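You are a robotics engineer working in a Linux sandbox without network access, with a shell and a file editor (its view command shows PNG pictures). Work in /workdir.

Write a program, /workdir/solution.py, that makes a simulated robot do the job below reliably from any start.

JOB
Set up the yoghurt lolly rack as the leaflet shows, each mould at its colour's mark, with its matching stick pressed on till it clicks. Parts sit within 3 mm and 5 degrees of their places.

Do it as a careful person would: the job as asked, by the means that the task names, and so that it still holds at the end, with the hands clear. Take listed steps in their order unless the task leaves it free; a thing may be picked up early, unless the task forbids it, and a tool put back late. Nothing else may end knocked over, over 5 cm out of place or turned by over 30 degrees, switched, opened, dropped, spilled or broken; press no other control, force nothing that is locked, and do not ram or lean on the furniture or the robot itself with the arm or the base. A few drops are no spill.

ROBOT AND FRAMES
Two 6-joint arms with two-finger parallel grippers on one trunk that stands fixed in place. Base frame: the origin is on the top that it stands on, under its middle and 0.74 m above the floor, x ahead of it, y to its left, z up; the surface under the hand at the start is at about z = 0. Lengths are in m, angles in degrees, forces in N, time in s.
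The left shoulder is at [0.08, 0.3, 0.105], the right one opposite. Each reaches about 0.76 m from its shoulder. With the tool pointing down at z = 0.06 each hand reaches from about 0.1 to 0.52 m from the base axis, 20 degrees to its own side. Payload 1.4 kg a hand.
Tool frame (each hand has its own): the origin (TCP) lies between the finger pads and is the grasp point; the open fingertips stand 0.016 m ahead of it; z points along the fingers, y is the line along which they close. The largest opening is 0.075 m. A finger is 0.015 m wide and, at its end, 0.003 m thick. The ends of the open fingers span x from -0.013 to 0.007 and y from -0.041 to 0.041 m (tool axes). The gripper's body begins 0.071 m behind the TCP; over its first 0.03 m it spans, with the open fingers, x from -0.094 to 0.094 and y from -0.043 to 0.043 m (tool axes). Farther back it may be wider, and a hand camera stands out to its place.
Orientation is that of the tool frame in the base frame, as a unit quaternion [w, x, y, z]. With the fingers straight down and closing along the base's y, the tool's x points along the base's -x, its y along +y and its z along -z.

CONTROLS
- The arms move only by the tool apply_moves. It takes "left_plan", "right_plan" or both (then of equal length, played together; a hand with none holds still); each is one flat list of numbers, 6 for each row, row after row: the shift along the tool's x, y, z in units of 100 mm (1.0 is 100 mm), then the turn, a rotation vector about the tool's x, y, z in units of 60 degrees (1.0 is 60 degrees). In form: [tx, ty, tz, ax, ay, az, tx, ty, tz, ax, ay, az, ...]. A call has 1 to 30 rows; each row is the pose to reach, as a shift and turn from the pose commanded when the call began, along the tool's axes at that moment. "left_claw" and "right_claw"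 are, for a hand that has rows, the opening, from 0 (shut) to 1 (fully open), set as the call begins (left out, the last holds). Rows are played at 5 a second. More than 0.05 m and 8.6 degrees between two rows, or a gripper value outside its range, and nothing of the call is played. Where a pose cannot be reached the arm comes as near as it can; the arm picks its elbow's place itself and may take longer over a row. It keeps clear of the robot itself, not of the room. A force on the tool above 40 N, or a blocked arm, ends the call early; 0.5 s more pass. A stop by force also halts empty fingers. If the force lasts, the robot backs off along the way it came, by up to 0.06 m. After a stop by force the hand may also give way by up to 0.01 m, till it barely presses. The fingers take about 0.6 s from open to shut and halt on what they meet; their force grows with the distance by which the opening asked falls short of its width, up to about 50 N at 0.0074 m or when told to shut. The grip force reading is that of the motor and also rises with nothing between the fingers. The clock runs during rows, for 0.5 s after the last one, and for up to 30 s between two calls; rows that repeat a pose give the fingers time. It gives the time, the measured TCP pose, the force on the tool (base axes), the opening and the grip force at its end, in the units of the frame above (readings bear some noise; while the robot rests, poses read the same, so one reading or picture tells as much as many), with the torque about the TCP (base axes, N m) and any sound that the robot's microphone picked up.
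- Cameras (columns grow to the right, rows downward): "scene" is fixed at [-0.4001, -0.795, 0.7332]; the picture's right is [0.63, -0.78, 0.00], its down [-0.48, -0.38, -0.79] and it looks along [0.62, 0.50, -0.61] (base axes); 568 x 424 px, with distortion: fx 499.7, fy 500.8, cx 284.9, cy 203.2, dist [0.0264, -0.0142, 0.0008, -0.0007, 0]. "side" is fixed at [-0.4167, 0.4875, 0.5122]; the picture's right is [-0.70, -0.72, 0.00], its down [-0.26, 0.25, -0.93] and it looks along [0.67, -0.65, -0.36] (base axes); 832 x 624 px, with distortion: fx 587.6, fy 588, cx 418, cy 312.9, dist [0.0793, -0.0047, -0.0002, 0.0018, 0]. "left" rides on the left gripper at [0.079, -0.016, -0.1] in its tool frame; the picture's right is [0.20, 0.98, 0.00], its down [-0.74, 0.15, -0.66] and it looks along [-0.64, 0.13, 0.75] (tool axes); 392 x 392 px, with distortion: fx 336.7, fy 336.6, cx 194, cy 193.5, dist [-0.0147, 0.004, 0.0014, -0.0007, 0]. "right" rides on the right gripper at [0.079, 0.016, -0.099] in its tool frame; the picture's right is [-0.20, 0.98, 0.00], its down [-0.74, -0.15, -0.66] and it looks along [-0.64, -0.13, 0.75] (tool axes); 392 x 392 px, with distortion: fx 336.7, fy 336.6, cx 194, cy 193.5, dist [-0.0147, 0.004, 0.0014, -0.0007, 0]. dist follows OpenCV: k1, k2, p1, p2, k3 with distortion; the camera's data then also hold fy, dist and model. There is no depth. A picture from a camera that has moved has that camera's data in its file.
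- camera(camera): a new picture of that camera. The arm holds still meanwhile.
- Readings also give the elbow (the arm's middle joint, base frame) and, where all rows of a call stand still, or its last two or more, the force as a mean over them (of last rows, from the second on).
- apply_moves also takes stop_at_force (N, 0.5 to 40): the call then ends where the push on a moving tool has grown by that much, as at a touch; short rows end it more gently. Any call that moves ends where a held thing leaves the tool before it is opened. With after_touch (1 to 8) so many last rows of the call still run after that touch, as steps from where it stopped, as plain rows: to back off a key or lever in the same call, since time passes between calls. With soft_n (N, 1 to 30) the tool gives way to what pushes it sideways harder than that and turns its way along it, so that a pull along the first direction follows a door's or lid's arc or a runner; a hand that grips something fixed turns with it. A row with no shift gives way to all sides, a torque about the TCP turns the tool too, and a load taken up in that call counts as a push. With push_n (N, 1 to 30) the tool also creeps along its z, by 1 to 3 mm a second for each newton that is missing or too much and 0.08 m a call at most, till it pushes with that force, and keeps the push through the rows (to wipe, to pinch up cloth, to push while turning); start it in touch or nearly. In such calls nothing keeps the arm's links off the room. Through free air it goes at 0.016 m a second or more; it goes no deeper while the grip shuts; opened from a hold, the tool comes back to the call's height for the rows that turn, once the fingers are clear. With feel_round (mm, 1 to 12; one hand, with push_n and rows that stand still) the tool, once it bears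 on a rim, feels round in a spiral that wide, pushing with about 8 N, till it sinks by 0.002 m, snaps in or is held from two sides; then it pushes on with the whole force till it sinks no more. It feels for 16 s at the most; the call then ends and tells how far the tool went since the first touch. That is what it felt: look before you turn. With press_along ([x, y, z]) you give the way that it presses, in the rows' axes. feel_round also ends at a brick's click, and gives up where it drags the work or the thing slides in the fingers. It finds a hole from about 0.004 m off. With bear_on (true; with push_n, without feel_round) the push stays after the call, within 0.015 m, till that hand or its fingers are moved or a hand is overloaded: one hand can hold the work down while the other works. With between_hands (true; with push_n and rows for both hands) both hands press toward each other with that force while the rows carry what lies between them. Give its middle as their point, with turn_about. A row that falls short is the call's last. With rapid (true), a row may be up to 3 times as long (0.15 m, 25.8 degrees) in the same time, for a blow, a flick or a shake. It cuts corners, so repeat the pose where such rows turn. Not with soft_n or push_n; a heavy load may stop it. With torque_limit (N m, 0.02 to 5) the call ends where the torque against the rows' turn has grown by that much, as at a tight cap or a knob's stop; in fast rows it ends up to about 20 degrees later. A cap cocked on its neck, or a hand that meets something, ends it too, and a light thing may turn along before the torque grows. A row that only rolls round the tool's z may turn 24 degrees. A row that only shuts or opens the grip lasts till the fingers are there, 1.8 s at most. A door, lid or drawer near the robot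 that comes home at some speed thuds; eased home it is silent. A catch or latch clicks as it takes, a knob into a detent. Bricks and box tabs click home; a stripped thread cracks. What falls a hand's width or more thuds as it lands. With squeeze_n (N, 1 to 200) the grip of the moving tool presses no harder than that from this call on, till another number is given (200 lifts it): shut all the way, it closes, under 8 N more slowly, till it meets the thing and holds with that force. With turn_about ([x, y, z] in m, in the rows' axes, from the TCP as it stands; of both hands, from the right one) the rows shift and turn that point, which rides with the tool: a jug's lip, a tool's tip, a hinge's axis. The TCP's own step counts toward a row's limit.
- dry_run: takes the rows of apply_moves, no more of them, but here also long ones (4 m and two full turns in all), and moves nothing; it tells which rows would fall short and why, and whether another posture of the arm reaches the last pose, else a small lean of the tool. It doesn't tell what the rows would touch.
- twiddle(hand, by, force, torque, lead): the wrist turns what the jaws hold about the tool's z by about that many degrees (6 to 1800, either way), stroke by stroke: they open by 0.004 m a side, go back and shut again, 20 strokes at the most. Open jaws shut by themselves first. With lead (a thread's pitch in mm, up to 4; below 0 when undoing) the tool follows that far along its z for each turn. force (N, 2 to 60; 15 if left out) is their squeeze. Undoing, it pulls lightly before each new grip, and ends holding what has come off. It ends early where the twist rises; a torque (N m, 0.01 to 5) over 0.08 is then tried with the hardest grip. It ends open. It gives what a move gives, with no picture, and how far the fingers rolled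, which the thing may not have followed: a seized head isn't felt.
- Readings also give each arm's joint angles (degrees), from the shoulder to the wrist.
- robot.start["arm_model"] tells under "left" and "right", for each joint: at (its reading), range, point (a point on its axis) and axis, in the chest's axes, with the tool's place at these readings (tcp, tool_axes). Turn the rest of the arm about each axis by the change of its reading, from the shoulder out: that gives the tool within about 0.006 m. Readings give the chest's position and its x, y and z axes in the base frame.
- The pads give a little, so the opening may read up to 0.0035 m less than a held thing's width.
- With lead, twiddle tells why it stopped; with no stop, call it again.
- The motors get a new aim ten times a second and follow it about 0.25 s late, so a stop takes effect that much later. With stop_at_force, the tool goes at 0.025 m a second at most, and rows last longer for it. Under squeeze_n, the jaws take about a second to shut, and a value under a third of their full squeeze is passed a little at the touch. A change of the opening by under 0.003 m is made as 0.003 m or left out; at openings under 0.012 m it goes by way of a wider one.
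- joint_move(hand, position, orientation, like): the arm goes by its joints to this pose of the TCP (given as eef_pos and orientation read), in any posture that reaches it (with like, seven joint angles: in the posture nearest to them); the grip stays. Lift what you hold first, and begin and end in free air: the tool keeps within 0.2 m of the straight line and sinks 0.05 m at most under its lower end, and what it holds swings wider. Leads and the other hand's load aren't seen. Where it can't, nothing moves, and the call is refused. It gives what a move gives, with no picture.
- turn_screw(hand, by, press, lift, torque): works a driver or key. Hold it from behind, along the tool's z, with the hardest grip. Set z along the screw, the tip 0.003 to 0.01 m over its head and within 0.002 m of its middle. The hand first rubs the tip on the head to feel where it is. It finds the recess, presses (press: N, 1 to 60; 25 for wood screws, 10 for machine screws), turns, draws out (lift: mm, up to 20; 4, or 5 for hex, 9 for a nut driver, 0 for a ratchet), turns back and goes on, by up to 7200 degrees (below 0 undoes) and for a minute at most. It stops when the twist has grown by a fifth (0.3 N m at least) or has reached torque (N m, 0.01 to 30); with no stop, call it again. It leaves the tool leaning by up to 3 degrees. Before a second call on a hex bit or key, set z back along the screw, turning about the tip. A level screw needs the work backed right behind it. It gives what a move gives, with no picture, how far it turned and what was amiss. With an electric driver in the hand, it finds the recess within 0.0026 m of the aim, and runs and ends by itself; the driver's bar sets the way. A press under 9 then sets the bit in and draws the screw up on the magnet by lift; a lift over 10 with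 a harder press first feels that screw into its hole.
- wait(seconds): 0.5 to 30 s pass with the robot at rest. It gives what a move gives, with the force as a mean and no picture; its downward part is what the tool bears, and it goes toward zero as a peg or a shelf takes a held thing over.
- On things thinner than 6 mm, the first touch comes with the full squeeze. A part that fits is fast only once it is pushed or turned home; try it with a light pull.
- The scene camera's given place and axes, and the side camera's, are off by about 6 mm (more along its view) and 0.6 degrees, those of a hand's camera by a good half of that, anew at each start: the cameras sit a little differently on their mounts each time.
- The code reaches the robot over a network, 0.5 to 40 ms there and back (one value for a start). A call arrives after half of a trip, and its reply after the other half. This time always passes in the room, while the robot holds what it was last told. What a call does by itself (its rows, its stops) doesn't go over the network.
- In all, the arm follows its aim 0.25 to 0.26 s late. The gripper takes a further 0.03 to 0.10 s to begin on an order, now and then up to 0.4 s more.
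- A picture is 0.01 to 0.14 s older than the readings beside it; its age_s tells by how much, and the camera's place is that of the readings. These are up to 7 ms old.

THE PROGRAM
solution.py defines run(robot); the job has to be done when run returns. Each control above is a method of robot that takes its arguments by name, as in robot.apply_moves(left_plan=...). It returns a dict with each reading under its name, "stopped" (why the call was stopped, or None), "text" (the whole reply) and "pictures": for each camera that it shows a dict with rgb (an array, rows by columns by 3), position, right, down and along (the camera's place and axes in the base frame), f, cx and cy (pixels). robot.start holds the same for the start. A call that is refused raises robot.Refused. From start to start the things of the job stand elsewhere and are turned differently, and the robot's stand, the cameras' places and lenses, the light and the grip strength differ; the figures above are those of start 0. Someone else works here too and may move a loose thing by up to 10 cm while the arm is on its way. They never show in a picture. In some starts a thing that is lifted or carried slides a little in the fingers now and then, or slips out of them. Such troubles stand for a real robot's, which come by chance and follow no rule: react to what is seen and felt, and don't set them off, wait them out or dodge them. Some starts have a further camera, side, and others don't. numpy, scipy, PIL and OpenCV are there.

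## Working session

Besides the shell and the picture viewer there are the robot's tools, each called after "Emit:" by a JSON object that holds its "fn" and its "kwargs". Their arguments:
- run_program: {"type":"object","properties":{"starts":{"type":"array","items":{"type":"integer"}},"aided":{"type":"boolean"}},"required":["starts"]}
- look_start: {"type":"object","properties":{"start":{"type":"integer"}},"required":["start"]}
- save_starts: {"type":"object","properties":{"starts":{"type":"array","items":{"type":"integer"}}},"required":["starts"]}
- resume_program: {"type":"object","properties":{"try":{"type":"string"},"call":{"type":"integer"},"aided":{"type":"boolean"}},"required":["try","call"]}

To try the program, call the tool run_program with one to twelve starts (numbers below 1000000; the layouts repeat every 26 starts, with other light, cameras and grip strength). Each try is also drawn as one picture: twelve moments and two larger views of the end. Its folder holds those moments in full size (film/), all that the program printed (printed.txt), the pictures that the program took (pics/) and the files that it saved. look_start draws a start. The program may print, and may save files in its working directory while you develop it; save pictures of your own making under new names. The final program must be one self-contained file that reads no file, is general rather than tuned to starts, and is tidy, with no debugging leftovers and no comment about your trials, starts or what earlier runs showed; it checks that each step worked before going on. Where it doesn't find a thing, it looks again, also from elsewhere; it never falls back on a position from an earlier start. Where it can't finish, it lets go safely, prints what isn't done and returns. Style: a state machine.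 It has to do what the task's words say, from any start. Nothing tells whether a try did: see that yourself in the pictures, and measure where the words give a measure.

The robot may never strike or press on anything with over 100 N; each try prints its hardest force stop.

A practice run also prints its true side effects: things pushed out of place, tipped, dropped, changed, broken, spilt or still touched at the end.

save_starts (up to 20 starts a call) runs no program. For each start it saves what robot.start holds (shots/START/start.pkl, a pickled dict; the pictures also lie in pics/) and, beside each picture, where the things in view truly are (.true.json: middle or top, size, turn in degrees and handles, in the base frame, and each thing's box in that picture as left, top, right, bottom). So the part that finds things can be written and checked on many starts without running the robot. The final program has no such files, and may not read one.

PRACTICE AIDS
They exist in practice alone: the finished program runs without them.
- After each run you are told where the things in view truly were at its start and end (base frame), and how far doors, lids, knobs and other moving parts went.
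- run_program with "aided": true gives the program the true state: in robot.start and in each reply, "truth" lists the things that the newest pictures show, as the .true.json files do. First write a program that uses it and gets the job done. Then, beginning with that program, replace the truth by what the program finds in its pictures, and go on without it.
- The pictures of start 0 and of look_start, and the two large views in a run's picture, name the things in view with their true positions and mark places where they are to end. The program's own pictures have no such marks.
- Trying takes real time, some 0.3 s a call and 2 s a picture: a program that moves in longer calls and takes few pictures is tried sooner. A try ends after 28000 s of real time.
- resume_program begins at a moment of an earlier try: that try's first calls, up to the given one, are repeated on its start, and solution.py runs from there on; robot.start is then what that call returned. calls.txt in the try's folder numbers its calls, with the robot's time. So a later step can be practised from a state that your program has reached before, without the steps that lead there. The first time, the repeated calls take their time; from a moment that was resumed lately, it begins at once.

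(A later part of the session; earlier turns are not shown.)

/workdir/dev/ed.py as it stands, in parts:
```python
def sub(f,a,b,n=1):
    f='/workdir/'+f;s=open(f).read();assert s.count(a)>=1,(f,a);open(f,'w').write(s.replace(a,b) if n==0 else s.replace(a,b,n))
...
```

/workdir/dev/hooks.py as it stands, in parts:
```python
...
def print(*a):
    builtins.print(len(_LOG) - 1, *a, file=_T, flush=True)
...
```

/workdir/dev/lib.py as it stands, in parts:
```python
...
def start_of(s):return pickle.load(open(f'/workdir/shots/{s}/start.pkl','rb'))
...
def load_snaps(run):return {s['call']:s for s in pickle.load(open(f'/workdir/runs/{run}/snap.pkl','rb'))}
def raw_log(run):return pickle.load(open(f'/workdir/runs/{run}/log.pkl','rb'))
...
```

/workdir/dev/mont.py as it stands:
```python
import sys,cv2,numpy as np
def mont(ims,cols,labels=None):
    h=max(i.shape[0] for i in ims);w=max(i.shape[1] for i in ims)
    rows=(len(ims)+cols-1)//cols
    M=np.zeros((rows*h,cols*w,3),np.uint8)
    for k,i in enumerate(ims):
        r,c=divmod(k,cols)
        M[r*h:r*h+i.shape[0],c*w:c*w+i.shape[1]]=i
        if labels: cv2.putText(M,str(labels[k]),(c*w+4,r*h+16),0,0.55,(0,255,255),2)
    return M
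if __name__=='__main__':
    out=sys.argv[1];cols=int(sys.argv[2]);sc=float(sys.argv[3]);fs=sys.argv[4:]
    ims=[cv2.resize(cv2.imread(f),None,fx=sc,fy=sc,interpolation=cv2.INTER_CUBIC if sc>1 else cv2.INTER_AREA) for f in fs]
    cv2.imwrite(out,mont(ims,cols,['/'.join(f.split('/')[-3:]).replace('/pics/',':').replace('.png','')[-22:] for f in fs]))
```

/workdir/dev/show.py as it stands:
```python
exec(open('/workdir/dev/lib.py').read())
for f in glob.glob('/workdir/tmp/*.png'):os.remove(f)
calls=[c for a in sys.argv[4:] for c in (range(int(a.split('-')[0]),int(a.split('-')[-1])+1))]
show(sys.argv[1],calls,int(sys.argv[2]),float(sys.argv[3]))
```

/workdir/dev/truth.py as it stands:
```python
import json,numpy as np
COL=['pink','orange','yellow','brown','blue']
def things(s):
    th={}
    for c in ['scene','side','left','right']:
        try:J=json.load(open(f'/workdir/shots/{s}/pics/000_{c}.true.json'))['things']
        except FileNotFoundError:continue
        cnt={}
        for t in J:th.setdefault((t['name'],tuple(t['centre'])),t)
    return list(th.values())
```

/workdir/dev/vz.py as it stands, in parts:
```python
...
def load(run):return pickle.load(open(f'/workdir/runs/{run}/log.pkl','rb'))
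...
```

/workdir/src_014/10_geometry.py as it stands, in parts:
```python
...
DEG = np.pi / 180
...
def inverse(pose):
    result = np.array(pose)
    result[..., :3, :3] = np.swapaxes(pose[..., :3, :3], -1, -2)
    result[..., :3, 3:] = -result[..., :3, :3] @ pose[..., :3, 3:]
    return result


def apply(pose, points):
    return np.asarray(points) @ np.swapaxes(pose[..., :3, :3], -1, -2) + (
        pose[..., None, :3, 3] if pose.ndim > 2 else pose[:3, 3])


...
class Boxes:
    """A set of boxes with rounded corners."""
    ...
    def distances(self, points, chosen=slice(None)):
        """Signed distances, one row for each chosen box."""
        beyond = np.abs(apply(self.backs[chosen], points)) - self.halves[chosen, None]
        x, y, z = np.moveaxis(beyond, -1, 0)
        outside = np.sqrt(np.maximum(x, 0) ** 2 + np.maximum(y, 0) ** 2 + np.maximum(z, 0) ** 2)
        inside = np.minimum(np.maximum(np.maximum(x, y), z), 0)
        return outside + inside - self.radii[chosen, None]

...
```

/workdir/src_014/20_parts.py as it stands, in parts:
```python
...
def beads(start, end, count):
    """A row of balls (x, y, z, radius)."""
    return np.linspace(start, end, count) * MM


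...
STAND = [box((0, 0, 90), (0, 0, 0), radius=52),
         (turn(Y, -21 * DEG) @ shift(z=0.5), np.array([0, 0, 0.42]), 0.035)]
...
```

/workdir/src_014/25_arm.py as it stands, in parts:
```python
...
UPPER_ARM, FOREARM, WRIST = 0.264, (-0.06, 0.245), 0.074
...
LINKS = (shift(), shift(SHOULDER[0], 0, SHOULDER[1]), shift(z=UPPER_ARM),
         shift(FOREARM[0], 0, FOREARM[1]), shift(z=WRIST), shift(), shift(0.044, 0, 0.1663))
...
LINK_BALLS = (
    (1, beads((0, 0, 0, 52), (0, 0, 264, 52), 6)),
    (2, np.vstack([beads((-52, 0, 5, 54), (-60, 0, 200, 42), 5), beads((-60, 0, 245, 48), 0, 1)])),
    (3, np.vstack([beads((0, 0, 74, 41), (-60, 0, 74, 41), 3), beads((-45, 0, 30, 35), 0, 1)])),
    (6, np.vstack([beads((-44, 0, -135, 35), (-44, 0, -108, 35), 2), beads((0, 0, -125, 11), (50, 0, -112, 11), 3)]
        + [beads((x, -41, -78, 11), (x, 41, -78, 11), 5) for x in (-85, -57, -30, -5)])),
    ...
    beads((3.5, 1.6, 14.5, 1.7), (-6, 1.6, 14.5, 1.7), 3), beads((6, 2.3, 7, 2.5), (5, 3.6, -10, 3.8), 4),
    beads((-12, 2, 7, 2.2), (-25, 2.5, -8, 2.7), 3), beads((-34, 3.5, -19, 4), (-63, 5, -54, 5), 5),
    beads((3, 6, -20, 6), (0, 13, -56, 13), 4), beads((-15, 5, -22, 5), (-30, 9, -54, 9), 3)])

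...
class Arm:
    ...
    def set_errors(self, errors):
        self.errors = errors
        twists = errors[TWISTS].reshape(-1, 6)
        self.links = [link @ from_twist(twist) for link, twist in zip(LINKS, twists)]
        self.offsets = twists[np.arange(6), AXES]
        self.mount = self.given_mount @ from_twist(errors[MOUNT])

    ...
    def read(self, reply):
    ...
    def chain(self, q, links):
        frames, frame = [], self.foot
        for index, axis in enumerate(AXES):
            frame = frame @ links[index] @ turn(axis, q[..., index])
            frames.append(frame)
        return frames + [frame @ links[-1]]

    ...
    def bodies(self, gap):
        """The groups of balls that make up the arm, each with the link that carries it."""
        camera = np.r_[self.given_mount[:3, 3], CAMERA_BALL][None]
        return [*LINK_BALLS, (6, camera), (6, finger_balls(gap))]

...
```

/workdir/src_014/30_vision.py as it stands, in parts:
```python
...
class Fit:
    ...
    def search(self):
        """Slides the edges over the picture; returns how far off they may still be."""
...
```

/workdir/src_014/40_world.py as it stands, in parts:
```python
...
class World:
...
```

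View /workdir/tmp/a.png

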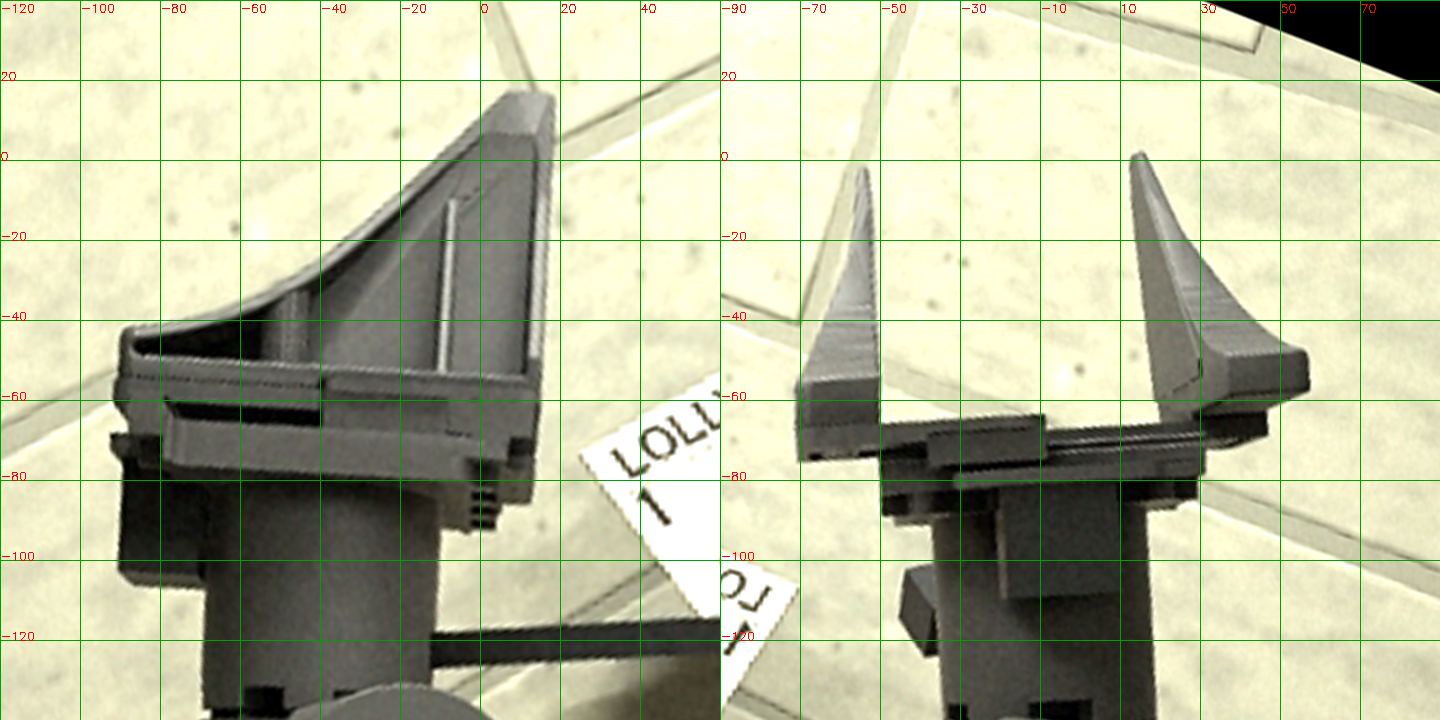

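```bash
cd /workdir && python - <<'EOF'
exec(open('/workdir/dev/ed.py').read())
sub('25_arm',"""    beads((-12, 2, 7, 2.2), (-25, 2.5, -8, 2.7), 3), beads((-34, 3.5, -19, 4), (-63, 5, -54, 5), 5),
    beads((3, 6, -20, 6), (0, 13, -56, 13), 4), beads((-15, 5, -22, 5), (-30, 9, -54, 9), 3)])""",
"""    beads((-11, 2, 6, 2.2), (-25, 2.8, -11, 3), 3), beads((-33, 4, -22, 4), (-62, 7, -50, 8), 4),
    beads((1, 5, -20, 6), (-4, 9, -46, 10), 3), beads((-17, 4, -24, 5), (-33, 8, -44, 9), 2),
    beads((-4, 12, -61, 12), (-78, 12, -61, 12), 5), beads((-89, 5, -58, 5.5), (-89, 17, -58, 5.5), 2)])""")
sub('25_arm',"""beads((0, 0, -125, 11), (50, 0, -112, 11), 3)]""","""beads((0, 0, -125, 11), (50, 0, -112, 11), 3),
                   beads((-80, 0, -97, 20), 0, 1)]""")
EOF
cat dev/ed.py; cat > dev/selfc.py <<'EOF'
exec(open('/workdir/dev/lib.py').read())
import re,collections
D=pickle.load(open('/workdir/runs/015_start0/dry.pkl','rb'));w=World(start_of(0));a=w.arms[1];a.set_errors(np.zeros(55))
good=[];bad=[];C=collections.Counter()
for l,t in D:
    m=re.search(r'\(row (\d+): ([^;]*); short by ([\d.]+)',t)
    C[m[2] if m else t[:30]]+=1
    if not m:good+=list(l[12:])
    elif 'meet' in m[2]:k=int(m[1])-1;bad.append((l[k-1],l[k],float(m[3])));good+=list(l[max(k-6,0):k-1])
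print(C)
def parts(q):
    F=a.chain(q,LINKS);out={}
    groups={'fore':(2,LINK_BALLS[1][1][3:]),'wrist':LINK_BALLS[2],'body':LINK_BALLS[3],'cam':a.bodies(.02)[-2],'fing':a.bodies(.02)[-1]}
    for n,(link,b) in groups.items():
        P=apply(F[link],b[:,:3]);x,y,z=np.moveaxis(apply(inverse(F[1]),P),-1,0)
        if link>2:out[n+'-upper']=(np.sqrt(x*x+y*y+(z-np.clip(z,0,UPPER_ARM))**2)-b[:,3]).min(1)
        x,y,z=np.moveaxis(apply(inverse(a.foot),P),-1,0);out[n+'-foot']=(np.sqrt(x*x+y*y+(z-np.clip(z,0,.07))**2)-b[:,3]).min(1)
        out[n+'-stand']=np.array([(Boxes(STAND).distances(p)-b[:,3]).min() for p in P])
    return out
G=parts(np.array(good));B=parts(np.array([b[1] for b in bad]));A=parts(np.array([b[0] for b in bad]))
lim={k:G[k].min() for k in G};print({k:(round(1000*v),round(1000*np.percentile(G[k],1))) for k,v in lim.items()})
ex=np.array([B[k]-lim[k] for k in G]);who=ex.argmin(0);keys=list(G)
for i,k in enumerate(keys):
    if (who==i).any():print(k,(who==i).sum(),np.percentile(B[k][who==i]*1000,[0,25,50,75,90,100]).round(0))
P=parts(np.array([[5.5,-46.7,139.4,39.4,-6,3.5],[-5.5,-46.7,139.4,39.4,-6,-3.5]])*DEG);print({k:(v*1000).round(0) for k,v in P.items() if v[0]<.1})
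EOF
python dev/selfc.py
```

```text
def sub(f,a,b,n=1):
    f='/workdir/'+f;s=open(f).read();assert s.count(a)>=1,(f,a);open(f,'w').write(s.replace(a,b) if n==0 else s.replace(a,b,n))
def cut(f,a,z,b):
    "replaces from a up to (not including) z"
    f='/workdir/'+f;s=open(f).read();i=s.index(a);j=s.index(z,i+len(a)) if z else len(s);open(f,'w').write(s[:i]+b+s[j:])
Counter({"the arm would meet the robot's body": 228, 'every row is in reach': 170, 'the arm would meet the other arm': 42, 'joint 6 at its end (1 is at the shoulder)': 9, 'joint 4 at its end (1 is at the shoulder)': 1})
{'fore-foot': (86, 105), 'fore-stand': (29, 69), 'wrist-upper': (32, 48), 'wrist-foot': (62, 86), 'wrist-stand': (-2, 27), 'body-upper': (36, 43), 'body-foot': (54, 71), 'body-stand': (-3, 20), 'cam-upper': (24, 33), 'cam-foot': (59, 70), 'cam-stand': (-18, 12), 'fing-upper': (45, 56), 'fing-foot': (49, 83), 'fing-stand': (-3, 18)}
fore-foot 1 [99. 99. 99. 99. 99. 99.]
fore-stand 33 [ 14. 131. 147. 164. 192. 208.]
wrist-upper 2 [26. 27. 29. 30. 31. 32.]
wrist-stand 7 [-3.  4.  8.  8. 11. 14.]
body-upper 29 [23. 29. 37. 40. 65. 74.]
body-foot 3 [47. 48. 49. 57. 62. 65.]
body-stand 19 [-12.  -5.  -2.   6.  53. 126.]
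cam-upper 67 [16. 26. 30. 36. 40. 52.]
cam-foot 18 [60. 63. 67. 73. 76. 79.]
cam-stand 25 [-23.  -6.   8.  20.  80. 106.]
fing-upper 28 [38. 41. 43. 47. 51. 61.]
fing-foot 1 [37. 37. 37. 37. 37. 37.]
fing-stand 37 [-22.  -6.  -0.   5.  16.  80.]
{'cam-upper': array([69., 64.])}Traceback (most recent call last):
  File "<stdin>", line 2, in <module>
  File "<string>", line 2, in sub
FileNotFoundError: [Errno 2] No such file or directory: '/workdir/25_arm'
```

```bash
cd /workdir && python - <<'EOF'
exec(open('/workdir/dev/ed.py').read())
sub('src/25_arm.py',"""    beads((-12, 2, 7, 2.2), (-25, 2.5, -8, 2.7), 3), beads((-34, 3.5, -19, 4), (-63, 5, -54, 5), 5),
    beads((3, 6, -20, 6), (0, 13, -56, 13), 4), beads((-15, 5, -22, 5), (-30, 9, -54, 9), 3)])""",
"""    beads((-11, 2, 6, 2.2), (-25, 2.8, -11, 3), 3), beads((-33, 4, -22, 4), (-62, 7, -50, 8), 4),
    beads((1, 5, -20, 6), (-4, 9, -46, 10), 3), beads((-17, 4, -24, 5), (-33, 8, -44, 9), 2),
    beads((-4, 12, -61, 12), (-78, 12, -61, 12), 5), beads((-89, 5, -58, 5.5), (-89, 17, -58, 5.5), 2)])""")
sub('src/25_arm.py',"""beads((0, 0, -125, 11), (50, 0, -112, 11), 3)]""","""beads((0, 0, -125, 11), (50, 0, -112, 11), 3),
                   beads((-80, 0, -97, 20), 0, 1)]""")
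s=open('dev/selfc.py').read().replace("elif 'meet' in","elif 'body' in");open('dev/selfc.py','w').write(s+"""
T={'upper':.045,'foot':.075,'stand':.02}
un=np.array([B[k]-T[k.split('-')[1]] for k in B]).min(0)>0;print(un.sum(),len(un))
for i in np.flatnonzero(un)[:45]:
    q=bad[i][1];F=a.chain(q,LINKS);print((q/DEG).round(0),bad[i][2],'elbow',F[2][:3,3].round(2),'tcp',F[6][:3,3].round(2),'cam',(F[6]@a.given_mount)[:3,3].round(2),min((round(B[k][i]*1000),k) for k in B))
""")
EOF
python dev/selfc.py | tail -47
```

```text
Counter({"the arm would meet the robot's body": 228, 'every row is in reach': 170, 'the arm would meet the other arm': 42, 'joint 6 at its end (1 is at the shoulder)': 9, 'joint 4 at its end (1 is at the shoulder)': 1})
{'fore-foot': (86, 104), 'fore-stand': (29, 68), 'wrist-upper': (32, 47), 'wrist-foot': (62, 86), 'wrist-stand': (-2, 26), 'body-upper': (36, 43), 'body-foot': (54, 71), 'body-stand': (-3, 19), 'cam-upper': (24, 33), 'cam-foot': (59, 70), 'cam-stand': (-18, 11), 'fing-upper': (49, 58), 'fing-foot': (49, 81), 'fing-stand': (-3, 11)}
fore-foot 1 [99. 99. 99. 99. 99. 99.]
fore-stand 4 [14. 18. 21. 24. 26. 28.]
wrist-upper 2 [26. 27. 29. 30. 31. 32.]
wrist-stand 6 [-3.  2.  7.  8. 11. 14.]
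body-upper 17 [23. 29. 35. 38. 41. 45.]
body-foot 3 [47. 48. 49. 57. 62. 65.]
body-stand 13 [-12.  -5.  -3.  -1.   7.  11.]
cam-upper 66 [16. 26. 30. 36. 39. 48.]
cam-foot 18 [60. 63. 67. 73. 76. 79.]
cam-stand 17 [-23.  -9.  -0.   8.  13.  75.]
fing-upper 41 [38. 44. 46. 50. 71. 83.]
fing-foot 1 [37. 37. 37. 37. 37. 37.]
fing-stand 39 [-22.  -6.  -1.   6.  15.  18.]
{'cam-upper': array([69., 64.])}
15 228
[ 34. -56. 141.  83. -10.  61.] 0.007 elbow [-0.1  -0.41  0.25] tcp [ 0.08 -0.21  0.1 ] cam [ 0.   -0.19  0.21] (47, 'body-upper')
[ 49. -49. 138.  80.  -9.  31.] 0.008 elbow [-0.06 -0.44  0.28] tcp [ 0.07 -0.21  0.1 ] cam [-0.01 -0.25  0.2 ] (48, 'fing-upper')
[-48.  18. 128.  82.  34.  36.] 0.007 elbow [ 0.13 -0.38  0.36] tcp [ 0.07 -0.42  0.06] cam [ 0.15 -0.35  0.14] (48, 'cam-upper')
[-78.  11. 137.  81. -24.  58.] 0.001 elbow [ 0.07 -0.37  0.36] tcp [ 0.17 -0.35  0.07] cam [ 0.22 -0.42  0.17] (74, 'body-upper')
[-38. -59. 149.  37.  11.  11.] 0.009 elbow [-0.1  -0.17  0.24] tcp [ 0.2  -0.45  0.12] cam [ 0.14 -0.33  0.12] (45, 'cam-upper')
[-84.   3. 139.  78. -16.  82.] 0.004 elbow [ 0.06 -0.33  0.37] tcp [ 0.16 -0.38  0.05] cam [ 0.22 -0.45  0.13] (68, 'body-upper')
[-86.  -9. 141.  72.  13. -65.] 0.016 elbow [ 0.06 -0.28  0.37] tcp [-0.01 -0.39  0.05] cam [-0.05 -0.4   0.17] (66, 'body-upper')
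[-37. -17. 141.  80.  13. -65.] 0.006 elbow [ 0.02 -0.27  0.36] tcp [ 0.07 -0.4   0.07] cam [ 0.05 -0.44  0.19] (53, 'body-upper')
[-38. -23. 142.  74.  16. -42.] 0.015 elbow [-0.   -0.25  0.35] tcp [ 0.08 -0.41  0.07] cam [ 0.03 -0.39  0.19] (52, 'body-upper')
[-48. -52. 147.  36. -18.  -1.] 0.007 elbow [-0.07 -0.16  0.27] tcp [ 0.24 -0.42  0.12] cam [ 0.14 -0.34  0.12] (46, 'cam-upper')
[ 35.   8. 138.  83. -20.  58.] 0.006 elbow [ 0.11 -0.27  0.37] tcp [ 0.06 -0.19  0.07] cam [ 0.1  -0.12  0.17] (64, 'body-upper')
[-46.  12. 127.  83.  17.  25.] 0.008 elbow [ 0.11 -0.35  0.36] tcp [ 0.1  -0.39  0.07] cam [ 0.16 -0.34  0.17] (52, 'cam-upper')
[ 71.  38.  85.  17. -54.   5.] 0.019 elbow [ 0.12 -0.13  0.31] tcp [0.09 0.21 0.07] cam [0.12 0.08 0.08] (75, 'cam-stand')
[ -4. -23. 139.  62.  58.  -4.] 0.004 elbow [-0.02 -0.29  0.35] tcp [ 0.17 -0.45  0.13] cam [ 0.1  -0.36  0.17] (47, 'cam-upper')
[  98.   12.  121.   -7.   23. -103.] 0.005 elbow [ 0.05 -0.22  0.36] tcp [0.1  0.18 0.12] cam [0.15 0.09 0.2 ] (22, 'fore-stand')
```

```bash
cd /workdir && python - <<'EOF'
exec(open('/workdir/dev/lib.py').read())
for run,xy,last in (('014_start2',(.064,-.469),84),('014_start1',(.107,-.451),42)):
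    L=raw_log(run);S=load_snaps(run);out=[]
    for c in sorted(S):
        if c<last:
            s=S[c];p=apply(inverse(s['camera']),np.r_[xy,.018]);uv=p[:2]/p[2]*336+195
            if p[2]>0 and (uv>-10).all() and (uv<400).all():out.append((c,s['side'][0],uv.round().astype(int).tolist(),round(p[2],2)))
    print(run,out)
EOF
```

```text
014_start2 [(8, 'r', [-4, 363], np.float64(0.42)), (20, 'l', [196, 164], np.float64(0.59)), (26, 'l', [127, 46], np.float64(0.61)), (28, 'r', [368, 301], np.float64(0.41)), (46, 'l', [152, 104], np.float64(0.6)), (48, 'l', [142, 96], np.float64(0.63)), (54, 'l', [53, 146], np.float64(0.72)), (64, 'l', [158, 98], np.float64(0.51)), (66, 'l', [164, 101], np.float64(0.51)), (77, 'l', [360, 72], np.float64(0.55)), (79, 'l', [354, 72], np.float64(0.55))]
014_start1 [(8, 'r', [32, 287], np.float64(0.41)), (17, 'r', [356, 249], np.float64(0.37)), (19, 'l', [165, -2], np.float64(0.63)), (32, 'l', [182, 198], np.float64(0.58)), (41, 'l', [176, 22], np.float64(0.65))]
```

```bash
cd /workdir && python dev/show.py 014_start2 5 0.75 3-83
```

```text
(no output)
```

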